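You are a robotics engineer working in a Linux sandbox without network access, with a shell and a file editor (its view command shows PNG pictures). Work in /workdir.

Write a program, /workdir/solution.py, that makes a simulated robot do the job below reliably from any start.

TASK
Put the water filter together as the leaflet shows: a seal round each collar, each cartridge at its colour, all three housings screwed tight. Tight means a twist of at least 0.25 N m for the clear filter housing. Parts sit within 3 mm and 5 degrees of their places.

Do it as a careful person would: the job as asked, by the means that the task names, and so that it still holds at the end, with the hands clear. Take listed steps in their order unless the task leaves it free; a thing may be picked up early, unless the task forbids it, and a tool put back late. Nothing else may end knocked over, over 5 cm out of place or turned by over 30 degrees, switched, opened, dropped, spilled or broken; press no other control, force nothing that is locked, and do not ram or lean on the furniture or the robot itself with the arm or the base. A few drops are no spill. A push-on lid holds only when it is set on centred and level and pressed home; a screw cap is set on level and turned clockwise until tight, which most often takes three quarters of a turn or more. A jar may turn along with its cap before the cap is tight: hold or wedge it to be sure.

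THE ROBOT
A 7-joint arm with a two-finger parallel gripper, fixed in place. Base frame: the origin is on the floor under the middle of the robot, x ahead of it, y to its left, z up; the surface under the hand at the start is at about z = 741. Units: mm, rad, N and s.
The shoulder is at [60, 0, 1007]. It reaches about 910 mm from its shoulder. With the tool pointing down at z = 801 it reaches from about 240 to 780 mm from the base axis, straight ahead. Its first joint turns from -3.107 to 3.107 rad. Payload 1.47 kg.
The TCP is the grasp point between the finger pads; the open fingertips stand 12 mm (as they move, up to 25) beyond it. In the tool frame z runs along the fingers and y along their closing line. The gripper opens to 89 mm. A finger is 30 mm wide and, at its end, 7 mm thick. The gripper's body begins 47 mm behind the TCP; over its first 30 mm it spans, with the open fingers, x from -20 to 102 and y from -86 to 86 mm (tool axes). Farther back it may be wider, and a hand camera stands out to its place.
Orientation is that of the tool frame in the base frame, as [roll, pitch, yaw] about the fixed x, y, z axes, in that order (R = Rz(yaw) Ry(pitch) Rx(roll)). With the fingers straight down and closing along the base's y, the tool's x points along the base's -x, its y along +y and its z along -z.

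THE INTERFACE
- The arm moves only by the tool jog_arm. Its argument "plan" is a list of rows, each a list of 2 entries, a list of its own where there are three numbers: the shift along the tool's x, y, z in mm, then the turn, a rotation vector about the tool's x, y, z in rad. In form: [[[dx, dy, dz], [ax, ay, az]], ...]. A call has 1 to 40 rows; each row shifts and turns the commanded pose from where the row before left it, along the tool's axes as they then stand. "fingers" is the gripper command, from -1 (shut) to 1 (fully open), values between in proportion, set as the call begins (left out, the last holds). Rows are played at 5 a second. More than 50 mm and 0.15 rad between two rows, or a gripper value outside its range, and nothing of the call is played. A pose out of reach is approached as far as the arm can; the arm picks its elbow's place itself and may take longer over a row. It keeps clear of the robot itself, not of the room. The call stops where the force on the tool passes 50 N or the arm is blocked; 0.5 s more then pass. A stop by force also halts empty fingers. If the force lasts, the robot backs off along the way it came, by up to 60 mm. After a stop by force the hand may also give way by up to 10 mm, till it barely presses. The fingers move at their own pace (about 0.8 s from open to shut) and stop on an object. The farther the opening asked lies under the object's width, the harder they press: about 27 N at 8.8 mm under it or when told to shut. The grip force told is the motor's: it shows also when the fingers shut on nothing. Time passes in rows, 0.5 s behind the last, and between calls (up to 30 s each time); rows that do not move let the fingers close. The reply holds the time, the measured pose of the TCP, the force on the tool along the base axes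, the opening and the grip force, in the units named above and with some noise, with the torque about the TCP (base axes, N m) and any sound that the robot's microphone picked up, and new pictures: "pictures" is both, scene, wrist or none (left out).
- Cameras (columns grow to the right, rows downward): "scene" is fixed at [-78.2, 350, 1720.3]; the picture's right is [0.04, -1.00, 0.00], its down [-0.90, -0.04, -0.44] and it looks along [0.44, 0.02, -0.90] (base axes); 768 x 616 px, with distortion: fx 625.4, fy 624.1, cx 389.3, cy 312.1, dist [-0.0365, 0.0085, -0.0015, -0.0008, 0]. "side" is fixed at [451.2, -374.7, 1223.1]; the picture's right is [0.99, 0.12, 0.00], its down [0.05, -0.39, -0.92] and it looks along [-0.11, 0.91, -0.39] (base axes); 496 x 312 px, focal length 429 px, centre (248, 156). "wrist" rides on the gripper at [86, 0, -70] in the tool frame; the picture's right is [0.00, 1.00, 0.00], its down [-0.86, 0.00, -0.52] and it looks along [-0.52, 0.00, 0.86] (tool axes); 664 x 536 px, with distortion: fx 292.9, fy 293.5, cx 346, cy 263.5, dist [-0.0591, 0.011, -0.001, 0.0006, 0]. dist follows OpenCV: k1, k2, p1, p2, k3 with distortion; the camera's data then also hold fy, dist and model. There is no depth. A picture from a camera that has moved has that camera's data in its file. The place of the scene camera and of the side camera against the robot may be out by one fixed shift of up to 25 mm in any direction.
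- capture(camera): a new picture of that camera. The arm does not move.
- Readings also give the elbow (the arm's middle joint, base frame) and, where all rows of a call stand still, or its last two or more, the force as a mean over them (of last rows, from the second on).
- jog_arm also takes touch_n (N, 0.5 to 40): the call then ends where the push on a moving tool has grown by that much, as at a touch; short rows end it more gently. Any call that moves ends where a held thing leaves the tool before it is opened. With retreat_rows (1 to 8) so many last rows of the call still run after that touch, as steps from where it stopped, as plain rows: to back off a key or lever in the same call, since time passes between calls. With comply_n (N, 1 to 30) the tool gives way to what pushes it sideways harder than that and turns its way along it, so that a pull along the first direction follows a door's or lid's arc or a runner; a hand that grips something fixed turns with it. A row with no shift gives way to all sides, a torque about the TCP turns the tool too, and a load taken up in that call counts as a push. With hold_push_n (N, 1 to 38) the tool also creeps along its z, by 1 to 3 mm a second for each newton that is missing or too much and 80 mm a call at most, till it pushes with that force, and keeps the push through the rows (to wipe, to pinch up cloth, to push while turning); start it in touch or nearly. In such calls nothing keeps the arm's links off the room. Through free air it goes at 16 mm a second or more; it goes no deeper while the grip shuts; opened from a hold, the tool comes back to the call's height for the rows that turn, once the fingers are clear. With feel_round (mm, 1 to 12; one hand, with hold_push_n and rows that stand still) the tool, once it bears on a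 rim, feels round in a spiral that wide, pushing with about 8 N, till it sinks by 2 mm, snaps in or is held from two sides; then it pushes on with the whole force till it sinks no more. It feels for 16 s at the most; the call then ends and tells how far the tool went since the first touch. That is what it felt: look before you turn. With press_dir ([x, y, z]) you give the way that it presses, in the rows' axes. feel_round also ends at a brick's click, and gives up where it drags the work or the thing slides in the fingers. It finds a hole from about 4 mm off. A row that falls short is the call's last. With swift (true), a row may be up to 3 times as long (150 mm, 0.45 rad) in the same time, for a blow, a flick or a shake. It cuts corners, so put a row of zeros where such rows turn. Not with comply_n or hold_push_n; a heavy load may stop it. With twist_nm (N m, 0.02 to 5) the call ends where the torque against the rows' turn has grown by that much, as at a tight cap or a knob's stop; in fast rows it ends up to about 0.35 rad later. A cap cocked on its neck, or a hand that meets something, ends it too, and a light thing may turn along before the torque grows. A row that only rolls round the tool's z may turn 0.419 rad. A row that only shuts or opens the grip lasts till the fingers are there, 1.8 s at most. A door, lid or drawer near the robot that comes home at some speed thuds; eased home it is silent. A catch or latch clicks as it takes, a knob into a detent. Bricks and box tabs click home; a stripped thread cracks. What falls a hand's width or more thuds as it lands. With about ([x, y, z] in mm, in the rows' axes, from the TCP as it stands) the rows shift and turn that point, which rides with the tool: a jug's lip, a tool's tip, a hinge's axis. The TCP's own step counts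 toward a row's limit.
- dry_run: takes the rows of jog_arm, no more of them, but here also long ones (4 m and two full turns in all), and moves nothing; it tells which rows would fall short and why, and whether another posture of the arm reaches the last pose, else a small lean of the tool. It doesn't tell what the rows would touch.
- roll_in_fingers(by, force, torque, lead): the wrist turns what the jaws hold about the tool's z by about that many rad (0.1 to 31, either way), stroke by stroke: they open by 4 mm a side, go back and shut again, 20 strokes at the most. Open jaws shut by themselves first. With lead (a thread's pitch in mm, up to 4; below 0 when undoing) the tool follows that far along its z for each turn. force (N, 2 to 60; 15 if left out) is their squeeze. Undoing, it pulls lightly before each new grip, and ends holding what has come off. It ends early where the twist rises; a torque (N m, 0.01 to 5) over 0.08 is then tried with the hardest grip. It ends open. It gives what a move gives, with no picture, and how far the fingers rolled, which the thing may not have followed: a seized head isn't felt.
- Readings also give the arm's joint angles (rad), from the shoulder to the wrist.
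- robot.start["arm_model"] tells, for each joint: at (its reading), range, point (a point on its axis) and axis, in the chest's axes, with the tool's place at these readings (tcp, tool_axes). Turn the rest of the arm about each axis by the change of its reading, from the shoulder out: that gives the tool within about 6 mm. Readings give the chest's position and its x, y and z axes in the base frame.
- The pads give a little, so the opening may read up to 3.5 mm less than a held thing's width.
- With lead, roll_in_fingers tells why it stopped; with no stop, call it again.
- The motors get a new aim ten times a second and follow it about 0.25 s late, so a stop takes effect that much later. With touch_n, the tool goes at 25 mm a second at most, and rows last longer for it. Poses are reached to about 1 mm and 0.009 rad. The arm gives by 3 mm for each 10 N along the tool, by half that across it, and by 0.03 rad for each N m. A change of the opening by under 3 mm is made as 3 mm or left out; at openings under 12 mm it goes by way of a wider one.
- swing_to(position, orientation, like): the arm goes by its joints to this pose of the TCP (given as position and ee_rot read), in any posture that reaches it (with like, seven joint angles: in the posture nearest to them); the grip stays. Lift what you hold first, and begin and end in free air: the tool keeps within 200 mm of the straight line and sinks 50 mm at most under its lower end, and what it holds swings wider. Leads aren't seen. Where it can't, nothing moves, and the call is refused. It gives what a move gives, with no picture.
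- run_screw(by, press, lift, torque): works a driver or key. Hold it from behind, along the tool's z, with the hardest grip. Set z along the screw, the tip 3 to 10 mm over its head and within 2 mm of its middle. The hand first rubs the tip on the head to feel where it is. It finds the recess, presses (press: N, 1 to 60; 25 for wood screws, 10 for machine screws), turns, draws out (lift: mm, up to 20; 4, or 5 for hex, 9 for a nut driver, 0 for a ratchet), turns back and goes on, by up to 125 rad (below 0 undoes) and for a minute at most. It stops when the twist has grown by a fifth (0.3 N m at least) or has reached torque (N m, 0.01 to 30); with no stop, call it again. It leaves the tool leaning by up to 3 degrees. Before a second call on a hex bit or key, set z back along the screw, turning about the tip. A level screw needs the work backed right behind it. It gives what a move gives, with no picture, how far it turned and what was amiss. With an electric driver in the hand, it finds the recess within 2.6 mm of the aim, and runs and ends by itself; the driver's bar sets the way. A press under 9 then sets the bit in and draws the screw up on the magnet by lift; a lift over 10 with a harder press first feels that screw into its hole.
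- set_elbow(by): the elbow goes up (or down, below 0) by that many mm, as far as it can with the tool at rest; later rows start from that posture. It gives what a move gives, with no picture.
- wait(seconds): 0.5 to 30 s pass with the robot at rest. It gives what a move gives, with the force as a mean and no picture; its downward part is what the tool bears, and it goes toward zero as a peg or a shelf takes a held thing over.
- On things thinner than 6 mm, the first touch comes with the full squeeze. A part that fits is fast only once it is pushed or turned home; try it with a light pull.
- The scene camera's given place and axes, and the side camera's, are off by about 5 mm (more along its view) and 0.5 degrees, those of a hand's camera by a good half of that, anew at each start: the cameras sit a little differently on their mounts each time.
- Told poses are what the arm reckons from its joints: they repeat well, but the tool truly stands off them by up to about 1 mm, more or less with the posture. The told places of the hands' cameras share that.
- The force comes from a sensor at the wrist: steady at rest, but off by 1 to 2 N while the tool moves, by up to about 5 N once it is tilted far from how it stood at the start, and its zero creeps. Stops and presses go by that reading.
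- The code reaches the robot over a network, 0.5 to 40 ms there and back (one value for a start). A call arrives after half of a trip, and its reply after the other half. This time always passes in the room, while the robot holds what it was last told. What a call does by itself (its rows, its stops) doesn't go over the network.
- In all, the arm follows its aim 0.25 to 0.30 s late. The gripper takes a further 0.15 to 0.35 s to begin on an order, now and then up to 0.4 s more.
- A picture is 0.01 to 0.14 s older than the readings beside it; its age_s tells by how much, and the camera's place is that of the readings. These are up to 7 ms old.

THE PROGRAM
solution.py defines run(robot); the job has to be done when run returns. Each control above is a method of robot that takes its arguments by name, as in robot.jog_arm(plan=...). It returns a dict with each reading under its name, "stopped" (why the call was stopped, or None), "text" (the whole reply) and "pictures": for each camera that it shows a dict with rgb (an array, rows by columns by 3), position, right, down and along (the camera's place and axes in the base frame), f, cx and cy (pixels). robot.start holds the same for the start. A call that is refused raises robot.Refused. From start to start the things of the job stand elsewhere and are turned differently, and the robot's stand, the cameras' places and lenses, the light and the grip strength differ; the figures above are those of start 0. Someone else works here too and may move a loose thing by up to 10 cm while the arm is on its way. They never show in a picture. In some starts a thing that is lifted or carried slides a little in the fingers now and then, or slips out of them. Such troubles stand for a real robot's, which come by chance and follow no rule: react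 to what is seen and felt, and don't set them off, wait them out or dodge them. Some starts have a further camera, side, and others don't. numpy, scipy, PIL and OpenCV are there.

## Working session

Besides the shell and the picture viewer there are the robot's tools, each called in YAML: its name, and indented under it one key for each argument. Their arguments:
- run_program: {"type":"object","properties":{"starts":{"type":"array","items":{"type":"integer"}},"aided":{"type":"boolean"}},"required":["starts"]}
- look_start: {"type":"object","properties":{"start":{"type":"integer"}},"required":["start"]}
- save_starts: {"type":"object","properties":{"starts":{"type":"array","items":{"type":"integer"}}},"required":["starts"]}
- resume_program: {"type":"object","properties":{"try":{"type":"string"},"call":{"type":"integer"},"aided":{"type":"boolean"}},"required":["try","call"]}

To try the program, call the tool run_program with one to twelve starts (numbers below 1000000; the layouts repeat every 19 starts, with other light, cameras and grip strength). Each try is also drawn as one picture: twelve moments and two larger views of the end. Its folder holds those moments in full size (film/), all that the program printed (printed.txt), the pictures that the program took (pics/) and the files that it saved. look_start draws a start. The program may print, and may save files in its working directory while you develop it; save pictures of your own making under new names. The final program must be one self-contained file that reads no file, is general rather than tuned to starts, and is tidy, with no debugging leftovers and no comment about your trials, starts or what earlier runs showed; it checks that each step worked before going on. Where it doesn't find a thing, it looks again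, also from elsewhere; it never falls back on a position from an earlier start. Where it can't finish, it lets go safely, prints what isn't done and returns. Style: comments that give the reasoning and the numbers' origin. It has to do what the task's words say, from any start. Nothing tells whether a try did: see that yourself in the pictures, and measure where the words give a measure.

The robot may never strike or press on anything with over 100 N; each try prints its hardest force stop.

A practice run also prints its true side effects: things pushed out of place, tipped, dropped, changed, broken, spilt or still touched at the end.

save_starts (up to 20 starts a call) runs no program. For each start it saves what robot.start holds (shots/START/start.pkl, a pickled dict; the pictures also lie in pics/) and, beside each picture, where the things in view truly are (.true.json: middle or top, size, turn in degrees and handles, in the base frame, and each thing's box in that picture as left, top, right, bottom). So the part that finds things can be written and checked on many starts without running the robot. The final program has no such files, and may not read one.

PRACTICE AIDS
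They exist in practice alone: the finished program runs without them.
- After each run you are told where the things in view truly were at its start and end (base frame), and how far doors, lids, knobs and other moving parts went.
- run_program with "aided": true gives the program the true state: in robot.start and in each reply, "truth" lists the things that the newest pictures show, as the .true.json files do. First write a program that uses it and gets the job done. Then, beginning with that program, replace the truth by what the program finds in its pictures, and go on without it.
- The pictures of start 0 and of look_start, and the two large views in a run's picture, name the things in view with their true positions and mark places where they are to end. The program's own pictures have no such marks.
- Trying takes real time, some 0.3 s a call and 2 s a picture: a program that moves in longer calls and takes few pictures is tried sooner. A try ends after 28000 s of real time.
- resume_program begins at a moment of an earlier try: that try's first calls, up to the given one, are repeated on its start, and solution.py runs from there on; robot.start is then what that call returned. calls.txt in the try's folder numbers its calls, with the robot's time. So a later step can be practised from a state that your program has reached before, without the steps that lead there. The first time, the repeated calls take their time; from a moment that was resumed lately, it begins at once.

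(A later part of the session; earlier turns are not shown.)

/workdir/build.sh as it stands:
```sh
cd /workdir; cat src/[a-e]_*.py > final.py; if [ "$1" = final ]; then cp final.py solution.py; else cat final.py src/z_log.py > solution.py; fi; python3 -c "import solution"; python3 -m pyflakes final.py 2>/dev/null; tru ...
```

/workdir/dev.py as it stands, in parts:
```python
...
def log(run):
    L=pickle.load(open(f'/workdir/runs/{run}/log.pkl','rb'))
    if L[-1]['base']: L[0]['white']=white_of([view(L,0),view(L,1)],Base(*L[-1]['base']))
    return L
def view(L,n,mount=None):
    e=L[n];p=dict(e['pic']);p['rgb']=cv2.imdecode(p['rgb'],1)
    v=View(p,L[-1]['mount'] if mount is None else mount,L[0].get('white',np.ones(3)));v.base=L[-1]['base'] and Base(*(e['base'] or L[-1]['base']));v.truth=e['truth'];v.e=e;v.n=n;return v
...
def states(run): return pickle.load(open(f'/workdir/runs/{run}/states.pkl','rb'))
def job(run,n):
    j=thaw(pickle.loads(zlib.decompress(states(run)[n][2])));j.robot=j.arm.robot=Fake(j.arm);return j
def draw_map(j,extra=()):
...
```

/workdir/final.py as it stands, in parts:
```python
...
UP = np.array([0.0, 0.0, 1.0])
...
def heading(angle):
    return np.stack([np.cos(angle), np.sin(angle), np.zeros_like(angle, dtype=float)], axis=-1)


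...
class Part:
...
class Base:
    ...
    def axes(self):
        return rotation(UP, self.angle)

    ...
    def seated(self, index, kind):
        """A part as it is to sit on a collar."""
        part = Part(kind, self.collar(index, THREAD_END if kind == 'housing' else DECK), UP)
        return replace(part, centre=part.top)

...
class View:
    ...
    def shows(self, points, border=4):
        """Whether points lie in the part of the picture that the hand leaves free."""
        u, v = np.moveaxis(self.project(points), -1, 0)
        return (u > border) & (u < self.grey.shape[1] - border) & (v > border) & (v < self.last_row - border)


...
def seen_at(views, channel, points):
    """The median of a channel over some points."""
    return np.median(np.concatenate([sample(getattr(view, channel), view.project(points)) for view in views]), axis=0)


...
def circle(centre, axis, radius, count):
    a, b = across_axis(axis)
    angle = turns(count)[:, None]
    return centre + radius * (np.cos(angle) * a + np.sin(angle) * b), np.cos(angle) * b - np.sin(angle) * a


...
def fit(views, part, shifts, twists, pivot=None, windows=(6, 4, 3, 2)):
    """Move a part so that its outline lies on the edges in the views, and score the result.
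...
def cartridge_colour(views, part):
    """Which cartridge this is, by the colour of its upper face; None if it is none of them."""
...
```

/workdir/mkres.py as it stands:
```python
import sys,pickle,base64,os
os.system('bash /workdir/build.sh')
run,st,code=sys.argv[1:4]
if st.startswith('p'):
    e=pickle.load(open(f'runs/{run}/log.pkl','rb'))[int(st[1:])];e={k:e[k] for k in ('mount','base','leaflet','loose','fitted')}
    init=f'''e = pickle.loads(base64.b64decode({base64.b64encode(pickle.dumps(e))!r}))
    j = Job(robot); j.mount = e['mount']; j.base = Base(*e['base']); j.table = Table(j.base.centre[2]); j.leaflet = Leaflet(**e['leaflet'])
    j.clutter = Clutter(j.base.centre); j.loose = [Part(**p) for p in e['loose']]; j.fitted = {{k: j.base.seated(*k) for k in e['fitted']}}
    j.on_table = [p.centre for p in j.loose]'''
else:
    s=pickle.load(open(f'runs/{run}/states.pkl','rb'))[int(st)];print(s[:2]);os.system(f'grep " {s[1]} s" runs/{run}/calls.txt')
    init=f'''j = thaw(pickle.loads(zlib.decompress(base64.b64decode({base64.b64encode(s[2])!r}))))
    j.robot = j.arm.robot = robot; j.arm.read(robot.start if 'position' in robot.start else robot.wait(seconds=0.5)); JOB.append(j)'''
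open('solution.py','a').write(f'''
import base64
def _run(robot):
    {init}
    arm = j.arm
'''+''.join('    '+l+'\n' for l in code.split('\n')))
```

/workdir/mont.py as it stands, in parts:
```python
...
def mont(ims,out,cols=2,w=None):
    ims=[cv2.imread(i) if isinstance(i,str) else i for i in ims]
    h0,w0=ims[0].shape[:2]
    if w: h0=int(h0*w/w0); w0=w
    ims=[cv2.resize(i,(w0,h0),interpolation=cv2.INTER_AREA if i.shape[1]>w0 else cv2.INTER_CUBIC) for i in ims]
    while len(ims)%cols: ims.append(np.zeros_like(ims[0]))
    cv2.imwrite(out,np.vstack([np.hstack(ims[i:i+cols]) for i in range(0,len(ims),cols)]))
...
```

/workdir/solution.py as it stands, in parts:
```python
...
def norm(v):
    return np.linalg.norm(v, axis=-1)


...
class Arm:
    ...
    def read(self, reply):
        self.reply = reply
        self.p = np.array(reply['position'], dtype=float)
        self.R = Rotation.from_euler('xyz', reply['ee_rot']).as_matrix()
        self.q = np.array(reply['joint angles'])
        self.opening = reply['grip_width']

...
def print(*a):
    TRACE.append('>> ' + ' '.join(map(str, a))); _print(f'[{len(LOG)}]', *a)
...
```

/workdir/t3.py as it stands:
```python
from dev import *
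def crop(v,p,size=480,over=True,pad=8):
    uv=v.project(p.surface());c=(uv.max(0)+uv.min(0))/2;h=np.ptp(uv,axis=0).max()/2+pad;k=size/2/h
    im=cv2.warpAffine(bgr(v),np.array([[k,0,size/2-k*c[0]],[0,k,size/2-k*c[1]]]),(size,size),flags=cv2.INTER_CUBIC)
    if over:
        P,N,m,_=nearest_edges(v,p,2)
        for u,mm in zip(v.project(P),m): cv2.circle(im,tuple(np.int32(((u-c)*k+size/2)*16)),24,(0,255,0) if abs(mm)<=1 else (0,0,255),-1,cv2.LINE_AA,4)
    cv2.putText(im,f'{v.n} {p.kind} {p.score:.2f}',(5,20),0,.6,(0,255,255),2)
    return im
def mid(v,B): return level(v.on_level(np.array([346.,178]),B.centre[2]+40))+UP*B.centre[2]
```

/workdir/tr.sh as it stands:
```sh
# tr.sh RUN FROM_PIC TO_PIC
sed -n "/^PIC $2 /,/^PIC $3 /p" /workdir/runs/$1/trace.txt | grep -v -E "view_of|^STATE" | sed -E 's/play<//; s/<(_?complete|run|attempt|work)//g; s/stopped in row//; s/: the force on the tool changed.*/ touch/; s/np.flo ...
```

```bash
cd /workdir && bash tr.sh 030_start3 2 14 200 | grep -v "trim\|travel\|recover\|approach\|>> [Ci]" | sed -E 's/ q\[.*\]//'; python3 mkres.py 017_start6 p25 "work(j, (1, 'seal'), 4)" && python3 -c "import solution"
```

```text
522.6 feel<pick_seal<fit_seal n11 {'touch_n': 4.0} p[606.1 295.4 831.9] e[-0.7 -0.2 -0.1] F[-0.4, -1.6, 0.3] T0.02 w17.5 
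527.2 feel<pick_seal<fit_seal n19 {'touch_n': 2} p[607.2 295.7 817.1] e[-0. -0.1 3.9] F[-0.6, -0.8, 0.6] T0.02 w17.5 17 touch
528.0 move<pick_seal<fit_seal n1 {} p[607.2 295.8 817.1] e[0. 0.1 -0.6] F[-0.3, -0.8, 0.4] T0.02 w17.5 
529.3 set_opening<take<lift<pick_seal<fit_seal n2 {'fingers': -1.0} p[606.9 295.4 818. ] e[-0.3 -0.3 0.3] F[-0.7, -2.3, 0.8] T0.0 w9.1 
530.7 move<lift<pick_seal<fit_seal n4 {} p[607.3 295.6 842.5] e[0.1 -0.1 -0.2] F[-0.3, -1.0, 0.0] T0.01 w9.1 
PIC 5 ['look_past_part', 'carry_to_collar', 'fit_seal', 'attempt']
hand seal seen [0.7 0.1 1.1] tilt 1 true (([0.4, -0.2, 0.6]), 1)
537.4 feel<fit_seal n17 {'touch_n': 2} p[614.2 271. 816.7] e[-0.1 -0.2 10.1] F[-0.5, -1.0, 0.9] T0.0 w9.1 12 touch
538.7 set_opening<release<fit_seal n2 {'fingers': -0.66} p[614.2 271. 816.7] e[0. 0. 0.] F[-0.1, -0.6, 0.5] T0.01 w14.7 
540.3 move<fit_seal n5 {} p[614.4 270.9 866.5] e[0.2 -0.1 -0.2] F[-0.4, -1.0, 0.1] T-0.01 w14.7 
inspect 2 seal (([0.6, 0.4, 9.4]), 11, (1.0))
560.1 set_opening<straddle<settle_seal<fit_seal n2 {'fingers': 0.39} p[630.2 299.4 845.7] e[0.3 -0. 0.3] F[0.0, -1.2, 0.3] T0.01 w61.9 
564.0 feel<straddle<settle_seal<fit_seal n11 {'touch_n': 4.0} p[629.8 299.5 801. ] e[0.4 -0.2 0.1] F[-0.1, -0.9, 0.5] T0.02 w61.9 
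566.0 feel<straddle<settle_seal<fit_seal n14 {'touch_n': 2} p[629.8 299.7 797.3] e[0.4 -0. 10.4] F[-0.2, -1.4, 1.2] T0.01 w61.9 7 touch
566.7 move<settle_seal<fit_seal n1 {} p[629.8 299.6 798.2] e[0. -0.1 0.1] F[-0.2, -0.8, 0.1] T0.02 w61.9 
569.0 feel<settle_seal<fit_seal n8 {'touch_n': 2.5} p[625.8 295.8 798.7] e[1.6 1.8 0.6] F[0.9, -0.6, 0.1] T0.02 w61.9 8 touch
569.7 move<settle_seal<fit_seal n1 {} p[626.5 296.3 797.6] e[-0.3 -0.6 -1.1] F[-0.1, -0.8, 0.3] T0.02 w61.9 
571.3 move<settle_seal<fit_seal n5 {} p[626.9 296.8 848.1] e[0.1 -0.1 -0.6] F[-0.2, -1.0, 0.0] T0.02 w61.9 
inspect 2 seal (([-0.2, -0.1, 2.9]), 1, (1.0))
inspect 2 seal (([-0.3, -0.5, 0.5]), 3, (1.0))
```

resume_program:
  try: "017_start6"
  call: 78
  aided: true

```text
start 6: the program ran to its end; ended at 137 s after 0 calls; force stops 0; side effects: none; picture: runs/031_start6/film.png
truly, at the start (base frame, mm): water filter base middle [563.0, 410.0, 797.0], turned 147.0 degrees; red seal ring middle [354.0, 352.0, 748.0], turned -34.0 degrees; white filter cartridge middle [557.0, 151.0, 789.0], turned -42.0 degrees; red seal ring middle [424.0, 304.0, 748.0], turned -34.0 degrees; black filter cartridge middle [648.0, 51.0, 789.0], turned -15.0 degrees; red seal ring middle [494.0, 256.0, 748.0], turned -34.0 degrees; orange filter cartridge middle [747.0, 216.0, 789.0], turned 96.0 degrees; clear filter housing middle [252.0, 409.0, 763.0], turned -122.0 degrees; clear filter housing middle [291.0, 548.0, 763.0], turned -20.0 degrees; clear filter housing middle [387.0, 681.0, 763.0], turned 30.0 degrees; seal rest middle [424.0, 304.0, 740.0], turned -34.0 degrees; clear sweets lid middle [132.0, 698.0, 775.0], turned -41.0 degrees
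truly, at the end (base frame, mm): water filter base middle [563.0, 410.0, 797.0], turned 147.0 degrees; red seal ring middle [653.0, 351.0, 774.0], turned 116.0 degrees; white filter cartridge middle [557.0, 151.0, 789.0], turned -42.0 degrees; red seal ring middle [582.0, 399.0, 782.0], turned 132.0 degrees; black filter cartridge middle [648.0, 51.0, 789.0], turned -15.0 degrees; red seal ring middle [494.0, 256.0, 748.0], turned -34.0 degrees; orange filter cartridge middle [747.0, 216.0, 789.0], turned 96.0 degrees; clear filter housing middle [252.0, 409.0, 763.0], turned -122.0 degrees; clear filter housing middle [291.0, 548.0, 763.0], turned -20.0 degrees; clear filter housing middle [387.0, 681.0, 763.0], turned 30.0 degrees; seal rest middle [424.0, 304.0, 740.0], turned -34.0 degrees; water filter leaflet middle [675.0, 580.0, 867.0], turned -41.0 degrees
[0] ^^^^^
  File "solution.py", line 1904, in _run
    j = Job(robot); j.mount = e['mount']; j.base = Base(*e['base']); j.table = Table(j.base.centre[2]); j.leaflet = Leaflet(**e['leaflet'])
                                                                                                                    ~~~~~~~^^^^^^^^^^^^^^^^
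TypeError: Leaflet.__init__() got an unexpected keyword argument 'width'

[0] twists []
```

```bash
cd /workdir && bash build.sh && cat > chk.py <<'E'
import sys,re,glob,pickle,numpy as np
for d in sorted(glob.glob(f'runs/{sys.argv[1]}_*')):
    t=open(d+'/trace.txt').read().split('\n')
    F=[(np.linalg.norm(eval(m.group(1))),l[:60]) for l in t if (m:=re.search(r' F(\[.*?\])',l))]
    tr=[l[:70] for l in t if l.startswith('!!')]
    print(d,'maxF %.0f %s'%max(F),len(tr),sorted(set(tr)))
E
tail -3 solution.py | cut -c1-80
```

```text
    except Exception: print(traceback.format_exc()[-400:])
    pickle.dump(LOG, open('log.pkl', 'wb')); pickle.dump(STATES, open('states.pk
    print('twists', TQ)
```

run_program:
  starts: [1,4,5,7,13]
  aided: true

```text
start 1: the program ran to its end; ended at 885 s after 444 calls; force stops 0; side effects: none; picture: runs/032_start1/film.png
truly, at the start (base frame, mm): water filter base middle [508.0, 231.0, 806.0], turned 138.0 degrees; red seal ring middle [353.0, 170.0, 757.0], turned -53.0 degrees; white filter cartridge middle [655.0, 10.0, 798.0], turned 133.0 degrees; red seal ring middle [405.0, 102.0, 757.0], turned -53.0 degrees; black filter cartridge middle [542.0, -72.0, 798.0], turned -33.0 degrees; red seal ring middle [456.0, 35.0, 757.0], turned -53.0 degrees; orange filter cartridge middle [738.0, 88.0, 798.0], turned 94.0 degrees; clear filter housing middle [193.0, 313.0, 772.0], turned 11.0 degrees; clear filter housing middle [275.0, 387.0, 772.0], turned -30.0 degrees; clear filter housing middle [380.0, 593.0, 772.0], turned -106.0 degrees; seal rest middle [405.0, 102.0, 749.0], turned -53.0 degrees; water filter leaflet middle [633.0, 398.0, 876.0], turned -52.0 degrees
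truly, at the end (base frame, mm): water filter base middle [508.0, 231.0, 806.0], turned 138.0 degrees; red seal ring middle [462.0, 273.0, 783.0], turned -33.0 degrees; white filter cartridge middle [588.0, 159.0, 836.0], turned 54.0 degrees; red seal ring middle [525.0, 217.0, 783.0], turned 48.0 degrees; black filter cartridge middle [525.0, 216.0, 836.0], turned -163.0 degrees; red seal ring middle [588.0, 160.0, 783.0], turned -51.0 degrees; orange filter cartridge middle [461.0, 273.0, 836.0], turned -46.0 degrees; clear filter housing middle [587.0, 159.0, 855.0], turned -105.0 degrees; clear filter housing middle [524.0, 216.0, 855.0], turned 78.0 degrees; clear filter housing middle [461.0, 273.0, 855.0], turned 21.0 degrees; seal rest middle [405.0, 102.0, 749.0], turned -53.0 degrees; water filter leaflet middle [633.0, 398.0, 876.0], turned -52.0 degrees
[29] hand seal seen [0.  0.  0.3] tilt 0 true (array([ 0.2,  0. , -2.7]), 0)
[35] hand seal seen [0.  0.  0.1] tilt 0 true (array([-0. ,  0.4, -2.8]), 0)
[41] hand seal seen [ 0.   0.  -0.1] tilt 0 true (array([-0. ,  0.2, -3.3]), 0)
[91] The filter is put together and tight.
[91] twists [0.49, 0.48, 0.7]

start 4: the program ran to its end; ended at 870 s after 436 calls; force stops 0; side effects: none; picture: runs/032_start4/film.png
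truly, at the start (base frame, mm): water filter base middle [392.0, 469.0, 809.0], turned -43.0 degrees; red seal ring middle [206.0, 352.0, 760.0], turned -27.0 degrees; white filter cartridge middle [548.0, 245.0, 801.0], turned -15.0 degrees; red seal ring middle [281.0, 313.0, 760.0], turned -27.0 degrees; black filter cartridge middle [465.0, 197.0, 801.0], turned -38.0 degrees; red seal ring middle [357.0, 273.0, 760.0], turned -27.0 degrees; orange filter cartridge middle [632.0, 310.0, 801.0], turned -164.0 degrees; clear filter housing middle [52.0, 462.0, 775.0], turned -56.0 degrees; clear filter housing middle [119.0, 541.0, 775.0], turned -39.0 degrees; clear filter housing middle [176.0, 631.0, 775.0], turned 135.0 degrees; seal rest middle [281.0, 313.0, 752.0], turned -27.0 degrees
truly, at the end (base frame, mm): water filter base middle [392.0, 469.0, 809.0], turned -43.0 degrees; red seal ring middle [314.0, 543.0, 786.0], turned -28.0 degrees; white filter cartridge middle [314.0, 543.0, 839.0], turned 145.0 degrees; red seal ring middle [377.0, 485.0, 786.0], turned -87.0 degrees; black filter cartridge middle [376.0, 484.0, 839.0], turned 3.0 degrees; red seal ring middle [437.0, 426.0, 786.0], turned -57.0 degrees; orange filter cartridge middle [438.0, 426.0, 839.0], turned -135.0 degrees; clear filter housing middle [314.0, 543.0, 857.0], turned -1.0 degrees; clear filter housing middle [376.0, 485.0, 857.0], turned -35.0 degrees; clear filter housing middle [438.0, 426.0, 857.0], turned -29.0 degrees; seal rest middle [281.0, 313.0, 752.0], turned -27.0 degrees
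[77] Collar 3, housing: the housing left the fingers.
[79] inspect: none 2 housing
[85] The filter is put together and tight.
[85] twists [0.48, 0.5, 0.43]

start 5: the program ran to its end; ended at 857 s after 502 calls; force stops 0; side effects: none; picture: runs/032_start5/film.png
truly, at the start (base frame, mm): water filter base middle [394.0, 398.0, 798.0], turned -48.0 degrees; red seal ring middle [274.0, 329.0, 749.0], turned -41.0 degrees; white filter cartridge middle [557.0, 213.0, 790.0], turned -51.0 degrees; red seal ring middle [338.0, 273.0, 749.0], turned -41.0 degrees; black filter cartridge middle [457.0, 95.0, 790.0], turned -72.0 degrees; red seal ring middle [402.0, 218.0, 749.0], turned -41.0 degrees; orange filter cartridge middle [664.0, 259.0, 790.0], turned -134.0 degrees; clear filter housing middle [95.0, 483.0, 764.0], turned 123.0 degrees; clear filter housing middle [213.0, 603.0, 764.0], turned -12.0 degrees; clear filter housing middle [231.0, 743.0, 764.0], turned -155.0 degrees; seal rest middle [338.0, 273.0, 741.0], turned -41.0 degrees
truly, at the end (base frame, mm): water filter base middle [394.0, 398.0, 798.0], turned -48.0 degrees; red seal ring middle [323.0, 478.0, 775.0], turned 147.0 degrees; white filter cartridge middle [322.0, 477.0, 828.0], turned 99.0 degrees; red seal ring middle [380.0, 415.0, 775.0], turned 137.0 degrees; black filter cartridge middle [379.0, 414.0, 828.0], turned 108.0 degrees; red seal ring middle [437.0, 352.0, 775.0], turned 138.0 degrees; orange filter cartridge middle [436.0, 352.0, 828.0], turned -135.0 degrees; clear filter housing middle [95.0, 483.0, 764.0], turned 123.0 degrees; clear filter housing middle [213.0, 603.0, 764.0], turned -12.0 degrees; clear filter housing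 middle [231.0, 743.0, 764.0], turned -155.0 degrees; seal rest middle [338.0, 273.0, 741.0], turned -41.0 degrees
[53] inspect: none 2 orange
[69] Collar 3, orange cartridge: no loose orange cartridge is to be seen.
[71] inspect: none 2 orange
[87] Collar 3, orange cartridge: no loose orange cartridge is to be seen.
[89] inspect: none 2 orange
[105] Collar 3, orange cartridge: no loose orange cartridge is to be seen.
[107] inspect: none 2 orange
[123] Collar 3, orange cartridge: no loose orange cartridge is to be seen.
[125] inspect: none 2 orange
[141] Collar 3, orange cartridge: no loose orange cartridge is to be seen.
[143] inspect: none 2 orange
[159] Collar 3, orange cartridge: no loose orange cartridge is to be seen.
[161] inspect: none 2 orange
[177] Collar 3, orange cartridge: no loose orange cartridge is to be seen.
[179] inspect: none 2 orange
[195] Collar 3, orange cartridge: no loose orange cartridge is to be seen.
[197] inspect: none 2 orange
[197] Not done: orange cartridge on collar 3, housing on collar 1, housing on collar 2, housing on collar 3.
[197] twists []

start 7: the program ran to its end; ended at 932 s after 489 calls; force stops 0; side effects: none; picture: runs/032_start7/film.png
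truly, at the start (base frame, mm): water filter base middle [516.0, -265.0, 797.0], turned -101.0 degrees; red seal ring middle [296.0, -140.0, 748.0], turned -95.0 degrees; white filter cartridge middle [297.0, -442.0, 789.0], turned 53.0 degrees; red seal ring middle [289.0, -225.0, 748.0], turned -95.0 degrees; black filter cartridge middle [343.0, -550.0, 789.0], turned -140.0 degrees; red seal ring middle [281.0, -309.0, 748.0], turned -95.0 degrees; orange filter cartridge middle [549.0, -545.0, 789.0], turned 21.0 degrees; clear filter housing middle [353.0, 91.0, 763.0], turned 40.0 degrees; clear filter housing middle [455.0, 36.0, 763.0], turned -163.0 degrees; clear filter housing middle [597.0, -13.0, 763.0], turned 14.0 degrees; seal rest middle [289.0, -225.0, 740.0], turned -95.0 degrees
truly, at the end (base frame, mm): water filter base middle [516.0, -264.0, 797.0], turned -101.0 degrees; red seal ring middle [536.0, -159.0, 774.0], turned -104.0 degrees; white filter cartridge middle [535.0, -158.0, 827.0], turned -82.0 degrees; red seal ring middle [520.0, -243.0, 774.0], turned -143.0 degrees; black filter cartridge middle [519.0, -242.0, 827.0], turned -180.0 degrees; red seal ring middle [504.0, -326.0, 774.0], turned 69.0 degrees; orange filter cartridge middle [504.0, -325.0, 827.0], turned -159.0 degrees; clear filter housing middle [536.0, -159.0, 846.0], turned -24.0 degrees; clear filter housing middle [520.0, -242.0, 846.0], turned -162.0 degrees; clear filter housing middle [505.0, -326.0, 846.0], turned -99.0 degrees; seal rest middle [289.0, -225.0, 740.0], turned -95.0 degrees; water filter leaflet middle [703.0, -286.0, 867.0], turned -99.0 degrees
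[29] Collar 2: the seal does not sit right.
[47] hand white seen [  0.    0.  -19.6] tilt 0 true (array([  0.5,  -0.2, -20. ]), 1)
[64] Collar 1, housing: the housing left the fingers.
[66] inspect: none 0 housing
[74] Collar 1, housing: the housing left the fingers.
[76] inspect: none 0 housing
[100] The filter is put together and tight.
[100] twists [0.46, 0.64, 0.46]

start 13: the program ran to its end; ended at 880 s after 440 calls; force stops 0; side effects: none; picture: runs/032_start13/film.png
truly, at the start (base frame, mm): water filter base middle [575.0, 322.0, 812.0], turned -44.0 degrees; red seal ring middle [378.0, 334.0, 763.0], turned -51.0 degrees; white filter cartridge middle [583.0, 107.0, 804.0], turned 119.0 degrees; red seal ring middle [431.0, 268.0, 763.0], turned -51.0 degrees; black filter cartridge middle [684.0, 91.0, 804.0], turned 151.0 degrees; red seal ring middle [484.0, 201.0, 763.0], turned -51.0 degrees; orange filter cartridge middle [681.0, 355.0, 804.0], turned -140.0 degrees; clear filter housing middle [228.0, 395.0, 778.0], turned 167.0 degrees; clear filter housing middle [323.0, 500.0, 778.0], turned -37.0 degrees; clear filter housing middle [512.0, 690.0, 778.0], turned 19.0 degrees; seal rest middle [431.0, 268.0, 755.0], turned -51.0 degrees
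truly, at the end (base frame, mm): water filter base middle [575.0, 322.0, 812.0], turned -44.0 degrees; red seal ring middle [499.0, 397.0, 789.0], turned 116.0 degrees; white filter cartridge middle [499.0, 398.0, 842.0], turned -50.0 degrees; red seal ring middle [559.0, 337.0, 789.0], turned -72.0 degrees; black filter cartridge middle [560.0, 338.0, 842.0], turned 160.0 degrees; red seal ring middle [620.0, 278.0, 789.0], turned 77.0 degrees; orange filter cartridge middle [620.0, 279.0, 842.0], turned 140.0 degrees; clear filter housing middle [498.0, 397.0, 861.0], turned 159.0 degrees; clear filter housing middle [559.0, 338.0, 861.0], turned 141.0 degrees; clear filter housing middle [620.0, 278.0, 861.0], turned 21.0 degrees; seal rest middle [431.0, 268.0, 755.0], turned -51.0 degrees
[65] Collar 2, housing: the housing is not where it was seen.
[67] inspect: none 1 housing
[88] The filter is put together and tight.
[88] twists [0.49, 0.52, 0.48]
```

```bash
cd /workdir && python3 chk.py 032; for r in 4 7; do grep -B6 "^!! ('the housing left" runs/032_start$r/trace.txt | sed -E 's/play<//; s/<(_?complete|run|attempt)//g; s/  +/ /g' | cut -c1-215; done; grep "straddle" runs/032_start*/trace.txt | grep "touch_n': 2" | cut -c1-170;  bash tr.sh 032_start1 27 28 | grep -v "trim\|travel"
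```

```text
runs/032_start1 maxF 7 650.2 screw<fit_housing<attempt<_complete<run n34 {'hold_pus 0 []
runs/032_start13 maxF 8 829.8 screw<fit_housing<attempt<_complete<run n37 {'hold_pus 1 ["!! ('the housing is not where it was seen',)"]
runs/032_start4 maxF 7 840.1 screw<fit_housing<attempt<_complete<run n37 {'hold_pus 1 ["!! ('the housing left the fingers',)"]
runs/032_start5 maxF 2 331.2 play<move<lift<grasp<pick_standing n4 {} p[663.9 258.9 8 ["!! ('no loose orange cartridge is to be seen',)"]
runs/032_start7 maxF 7 735.3 screw<fit_housing<attempt<_complete<run n37 {'hold_pus 2 ["!! ('the housing left the fingers',)"]
732.8 feel<grasp<fetch<set_housing_on n10 {'touch_n': 4.0} p[177.8 501.2 894.5] e[ 0.6 -0.8 0.3] F[-0.3, -0.1, -0.2] T0.02 w54.0 q[ 1.2 0.2 0.2 2. -0.1 0.9 -1.7] 
733.5 move<trim<grasp<fetch n1 {} p[176.7 502.4 894.6] e[-0.1 -0.1 0.4] F[-0.4, -0.2, -0.3] T0.02 w54.0 q[ 1.2 0.2 0.2 2. -0.1 0.9 -1.7] 
734.3 move<trim<grasp<fetch n1 {} p[176.9 502.4 894.6] e[-0.3 0.2 0.4] F[-0.4, -0.3, -0.3] T0.02 w54.0 q[ 1.2 0.2 0.2 2. -0.1 0.9 -1.7] 
735.1 move<trim<grasp<fetch n1 {} p[177.9 501.2 894.6] e[ 0.5 -0.8 0.5] F[-0.6, -0.2, -0.2] T0.02 w54.0 q[ 1.2 0.2 0.2 2. -0.1 0.9 -1.7] 
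736.7 set_opening<take<lift<grasp<fetch n2 {'fingers': -1.0} p[177.9 501.3 894.7] e[ 0.5 -0.7 0.6] F[-0.5, 0.0, 0.1] T0.02 w34.8 q[ 1.2 0.2 0.2 2. -0.1 0.9 -1.7] 
738.0 move<lift<grasp<fetch n4 {} p[177.8 501.5 919.3] e[ 0.4 -0.5 0.2] F[-0.4, 0.1, -0.5] T0.01 w0.0 q[ 1.1 0.2 0.2 1.9 -0. 1. -1.7] stopped in row 4: the held thing left the tool; the commanded pose is now the mea
!! ('the housing left the fingers',)
376.5 set_opening<approach<grasp<pick_lying<fetch n2 {'fingers': 0.6629213483146068} p[387.5 120.5 839.9] e[0. 0.1 0.8] F[-0.4, -0.3, 0.3] T0.01 w73.9 q[ 0.1 0. 0.4 2.4 -0.1 1. -0.2] 
377.3 move<approach<grasp<pick_lying n1 {} p[387.8 120.3 841.1] e[0.6 0.4 0.5] F[-0.1, -0.2, 0.0] T0.0 w73.9 q[ 0.1 0. 0.3 2.4 -0.1 1. -0.2] 
380.8 feel<grasp<pick_lying<fetch n15 {'touch_n': 4.0} p[369.5 106. 769.2] e[-0.2 0.4 0.1] F[0.2, -0.2, 0.3] T0.0 w73.9 q[ 0. 0.1 0.3 2.5 -0.2 0.8 -0.2] 
382.9 set_opening<take<lift<grasp<pick_lying n2 {'fingers': -1.0} p[369.4 105.8 769.4] e[-0.3 0.2 0.3] F[-0.4, -0.5, 0.7] T-0.01 w57.5 q[ 0. 0.1 0.3 2.5 -0.2 0.8 -0.2] 
384.5 move<lift<grasp<pick_lying n4 {} p[369.4 106. 794.8] e[-0.3 0.4 0.7] F[-0.2, -0.2, -1.3] T0.0 w57.5 q[ 0. 0.1 0.3 2.5 -0.1 0.9 -0.2] 
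392.9 travel<go_best<set_down<fetch n35 {} p[ 341.8 -420.8 868.3] e[-0.6 0.6 0.4] F[0.0, 0.6, 0.7] T-0.02 w26.9 q[-1.2 1. -0.3 1.2 1. 2.1 -2.6] stopped in row 35: the held thing left the tool; the commanded pose is 
!! ('the housing left the fingers',)
--
469.1 move<trim<grasp<fetch n1 {} p[ 373.2 -317. 883. ] e[1.5 0.2 0.2] F[0.1, 0.0, -0.2] T0.0 w54.0 q[-0.7 0. -0.1 2.3 0. 0.8 -0.5] 
469.8 move<trim<grasp<fetch n1 {} p[ 371.5 -317.2 883.1] e[0.4 0.1 0.3] F[0.3, -0.1, -0.3] T0.0 w54.0 q[-0.7 0. -0.1 2.3 0. 0.8 -0.5] 
470.6 move<trim<grasp<fetch n1 {} p[ 371.6 -317. 883. ] e[-0. 0.2 0.2] F[0.1, 0.0, -0.3] T0.0 w54.0 q[-0.7 0. -0.1 2.3 0. 0.8 -0.5] 
472.5 set_opening<take<lift<grasp<fetch n2 {'fingers': -1.0} p[ 371.6 -317. 883. ] e[-0. 0.2 0.2] F[0.2, -0.2, 0.0] T0.0 w34.9 q[-0.7 0. -0.1 2.3 0. 0.8 -0.5] 
473.9 move<lift<grasp<fetch n4 {} p[ 372.2 -317.7 908.1] e[ 0.6 -0.5 0.3] F[0.3, 0.1, -1.3] T0.0 w34.9 q[-0.7 -0. -0.1 2.2 0. 0.9 -0.5] 
475.6 travel<go_best<carry_to_collar<set_housing_on n22 {} p[ 371.6 -317.2 1026.8] e[-164.1 -157.9 -26.2] F[0.2, -0.1, -0.2] T0.0 w0.0 q[-0.7 -0.1 -0.1 2. -0. 1.3 -0.5] stopped in row 5: the held thing left the tool
!! ('the housing left the fingers',)
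runs/032_start1/trace.txt:41.2 play<feel<straddle<find_base<prepare n14 {'touch_n': 2} p[524.9 216.3 802. ] e[0.5 0.5 9.5] F[0.4, -0.4, 0.6] T0.0 w66.0 q[ 0.4  0.4  0.   
runs/032_start13/trace.txt:40.8 play<feel<straddle<find_base<prepare n14 {'touch_n': 2} p[559.  338.3 806.8] e[ 0.7  0.  10.3] F[-0.1, -0.2, 0.7] T0.01 w66.1 q[ 1.1  0.7 
runs/032_start4/trace.txt:46.6 play<feel<straddle<find_base<prepare n14 {'touch_n': 2} p[375.7 485.6 803.4] e[-0.7  0.7 11.6] F[0.0, 0.1, 0.6] T0.01 w66.0 q[ 0.6  0.6  0.
runs/032_start5/trace.txt:46.9 play<feel<straddle<find_base<prepare n14 {'touch_n': 2} p[379.5 415.2 793.3] e[-0.2  0.3 10.1] F[-0.1, -0.2, 0.3] T-0.01 w65.9 q[ 0.2  0.6 
runs/032_start7/trace.txt:40.9 play<feel<straddle<find_base<prepare n14 {'touch_n': 2} p[ 519.9 -242.1  791.9] e[ 0.1 -0.1 10.2] F[0.0, 0.0, 0.6] T0.0 w65.9 q[-0.8  0.4  
runs/032_start7/trace.txt:159.6 play<feel<straddle<settle_seal<fit_seal n14 {'touch_n': 2} p[ 521.9 -235.   790.1] e[ 0.1 -0.4  7.7] F[-0.4, -0.4, 0.9] T0.01 w72.9 q[-0.6
PIC 27 ['approach', 'pick_seal', 'fit_seal', 'attempt']
101.4 set_opening<approach<pick_seal<fit_seal n2 {'fingers': -0.59} p[479.8 40.4 845. ] e[0.5 -0.1 -0.1] F[0.0, -0.2, 0.1] T0.01 w18.0 q[0.2 0. -0.1 2.4 0. 0.7 -1.7] 
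102.1 move<approach<pick_seal<fit_seal n1 {} p[479.5 40.7 848.4] e[-0.2 0.1 0. ] F[0.1, -0.2, -0.2] T0.01 w18.0 q[0.2 0. -0.1 2.4 0. 0.7 -1.7] 
105.1 feel<pick_seal<fit_seal n12 {'touch_n': 4.0} p[480. 41.1 792.7] e[0.3 0.5 -0.1] F[0.0, -0.3, -0.1] T0.01 w18.0 q[0.2 0.2 -0.1 2.4 0. 0.6 -1.8] 
110.9 feel<pick_seal<fit_seal n14 {'touch_n': 2} p[479.8 40.3 780.9] e[0.3 -0.2 1.5] F[0.3, -0.1, 0.2] T0.0 w18.0 q[0.2 0.2 -0.1 2.4 0.1 0.5 -1.8] 14 touch
111.7 move<pick_seal<fit_seal n1 {} p[479.7 40.3 780.9] e[-0.1 0. -0.6] F[0.4, -0.2, 0.1] T0.01 w18.0 q[0.2 0.2 -0.1 2.4 0.1 0.5 -1.8] 
113.0 set_opening<take<lift<pick_seal<fit_seal n2 {'fingers': -1.0} p[479.9 40.3 781.9] e[0.1 0. 0.4] F[0.1, -0.3, -0.1] T0.01 w8.4 q[0.2 0.2 -0.1 2.4 0. 0.5 -1.8] 
114.4 move<lift<pick_seal<fit_seal n4 {} p[480.1 40.4 806.6] e[0.3 0.1 0.1] F[0.0, -0.1, -0.1] T0.0 w8.4 q[0.2 0.1 -0.1 2.4 0. 0.6 -1.7] 
PIC 28 ['look_past_part', 'carry_to_collar', 'fit_seal', 'attempt']
```

```bash
cd /workdir && cat > t13.py <<'E'
from t3 import *
L=log('032_start5');ims=[]
for ns in ((51,52),(45,46)):
    vs=[view(L,n) for n in ns];B=vs[0].base
    s=B.seated(*((2,'orange') if ns[0]==51 else (1,'black')))
    p=fit(vs,s,5*np.eye(3),.03*np.eye(3)[:2]);print(p.centre-s.centre,p.score,cartridge_colour(vs,p),seen_at(vs,'rgb',circle(p.top,UP,14,12)[0]),[v.bright for v in vs],
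      [seen_at([v],'shade',circle(p.top,UP,14,12)[0])-seen_at([v],'shade',circle(p.top,UP,5,12)[0]) for v in vs])
    ims+=[crop(v,p,pad=30) for v in vs]
mont(ims,'v/a.png',4,360)
E
python3 t13.py
```

```text
[-0.45  0.21 -2.65] 0.9523809523809523 None [202.72 133.46  65.89] [np.float32(187.84456), np.float32(171.26971)] [np.float32(1.6899433), np.float32(1.5411649)]
[-0.15 -0.68 -3.33] 0.8452380952380952 black [44.92 43.95 43.08] [np.float32(192.5334), np.float32(184.82855)] [np.float32(1.4550676), np.float32(1.4386532)]
```

View /workdir/v/a.png

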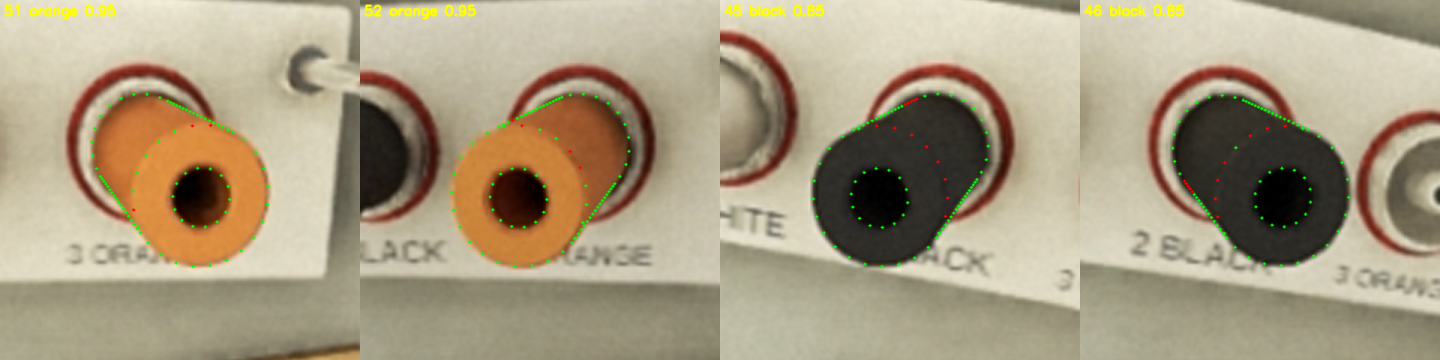

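```bash
cd /workdir && cat > t14.py <<'E'
from t3 import *
for run in sys.argv[1:]:
    L=log(run);S={}
    for n in range(10,min(len(L),70),2):
        v=view(L,n)
        if v.e['held']: continue
        for t in v.truth:
            if 'cartridge' in t['name'] and t['tilt']<5:
                p=Part(t['name'].split()[0],np.array(t['centre'],float),UP);f=circle(p.top,UP,14,12)[0]
                if v.shows(f).all() and not any(k[1]=='housing' for k in v.e['fitted']):
                    r,g,b=seen_at([v],'rgb',f)/v.bright;S.setdefault(p.kind,[]).append({'orange':(r/g,b/r),'black':(max(r,g,b),),'white':(min(r,g,b),r-b)}[p.kind])
        q=v.base.centre+np.array([[x,y,0] for x in (-100,0,100) for y in (-85,85)])@v.base.axes.T
        if v.shows(q).all(): r,g,b=seen_at([v],'rgb',q)/v.bright;S.setdefault('table',[]).append((r/g,b/r,g))
    print(run,*[f'{k} {np.percentile(S[k],4,axis=0)}{np.percentile(S[k],96,axis=0)}' for k in sorted(S)])
E
python3 t14.py 020_start0 022_start2 022_start3 020_start6 022_start8 032_start1 032_start4 032_start5 032_start7 032_start13
```

```text
020_start0 black [0.18][0.25] orange [1.59 0.28][1.75 0.32] table [1.   0.92 0.76][1.01 0.94 0.92] white [ 1.15 -0.02][1.41 0.04]
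022_start2 black [0.19][0.22] orange [1.5  0.28][1.77 0.36] table [0.99 0.93 0.8 ][1.01 0.96 0.97] white [ 1.07 -0.02][1.37 0.08]
022_start3 black [0.19][0.22] orange [1.62 0.31][1.67 0.33] table [0.99 0.95 0.81][1.   0.96 0.91] white [1.12 0.  ][1.26 0.04]
020_start6 black [0.2][0.23] orange [1.63 0.29][1.81 0.33] table [0.99 0.94 0.73][1.   0.97 1.  ] white [ 1.16 -0.01][1.42 0.05]
022_start8 black [0.2][0.23] orange [1.69 0.3 ][1.8  0.31] table [1.   0.94 0.75][1.01 0.95 0.92] white [ 1.3  -0.06][ 1.39 -0.01]
032_start1 black [0.18][0.24] orange [1.66 0.28][1.78 0.3 ] table [1.   0.92 0.72][1.01 0.94 0.97] white [ 1.19 -0.01][1.49 0.06]
032_start4 black [0.2][0.25] orange [1.56 0.31][1.69 0.35] table [1.   0.91 0.81][1.01 0.93 0.96] white [ 1.22 -0.05][1.41 0.02]
032_start5 black [0.2][0.25] orange [1.5  0.32][1.62 0.35] table [1.   0.92 0.82][1.   0.94 0.96] white [ 1.15 -0.06][1.29 0.01]
032_start7 black [0.18][0.24] orange [1.66 0.28][1.78 0.3 ] table [1.   0.92 0.69][1.01 0.94 0.92] white [ 1.16 -0.04][1.36 0.05]
032_start13 black [0.16][0.22] orange [1.61 0.3 ][1.72 0.33] table [0.99 0.93 0.7 ][1.   0.98 0.94] white [ 1.08 -0.03][1.41 0.01]
```

```bash
cd /workdir && cat > t15.py <<'E'
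from t3 import *
for run in sys.argv[1:]:
    L=log(run);S=[]
    for n in range(10,min(len(L),50),2):
        v=view(L,n)
        for t in v.truth:
            if 'rest' in t['name'] and not v.e['held']:
                q=np.array(t['centre'])+6*UP+np.array([-42,42,118,-118])[:,None]*heading(np.radians(t['yaw']))
                if v.shows(q).all(): r,g,b=seen_at([v],'rgb',q)/v.bright;S.append((r/g,b/r,g))
    print(run,np.min(S,0),np.max(S,0))
E
python3 t15.py 020_start0 022_start2 022_start8 032_start5 032_start7; python3 - <<'E'
from t8 import *
for i,s in enumerate(states('032_start7')): print(i,s[:2],end='; ')
j=job('032_start7',8);cv2.imwrite('v/a.png',np.hstack([draw_map(j),cv2.resize(cv2.imread(sorted(glob.glob('runs/032_start7/film/*'))[0]),(870,700))]))
E
```

```text
020_start0 [1.3  0.48 0.71] [1.38 0.5  0.86]
022_start2 [1.3  0.48 0.68] [1.36 0.5  0.84]
022_start8 [1.32 0.5  0.72] [1.38 0.51 0.78]
032_start5 [1.22 0.49 0.72] [1.29 0.52 0.85]
032_start7 [1.31 0.48 0.69] [1.37 0.5  0.8 ]
0 ((0, 'seal'), 64.9); 1 ((1, 'seal'), 104.9); 2 ((1, 'seal'), 146.0); 3 ((2, 'seal'), 174.5); 4 ((0, 'white'), 229.7); 5 ((1, 'black'), 273.0); 6 ((2, 'orange'), 315.7); 7 ((0, 'housing'), 366.2); 8 (('the housing left the fingers',), 392.9); 9 ((0, 'housing'), 406.6); 10 (('the housing left the fingers',), 475.6); 11 ((0, 'housing'), 483.0); 12 ((1, 'housing'), 607.0); 13 ((2, 'housing'), 769.0); 
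```

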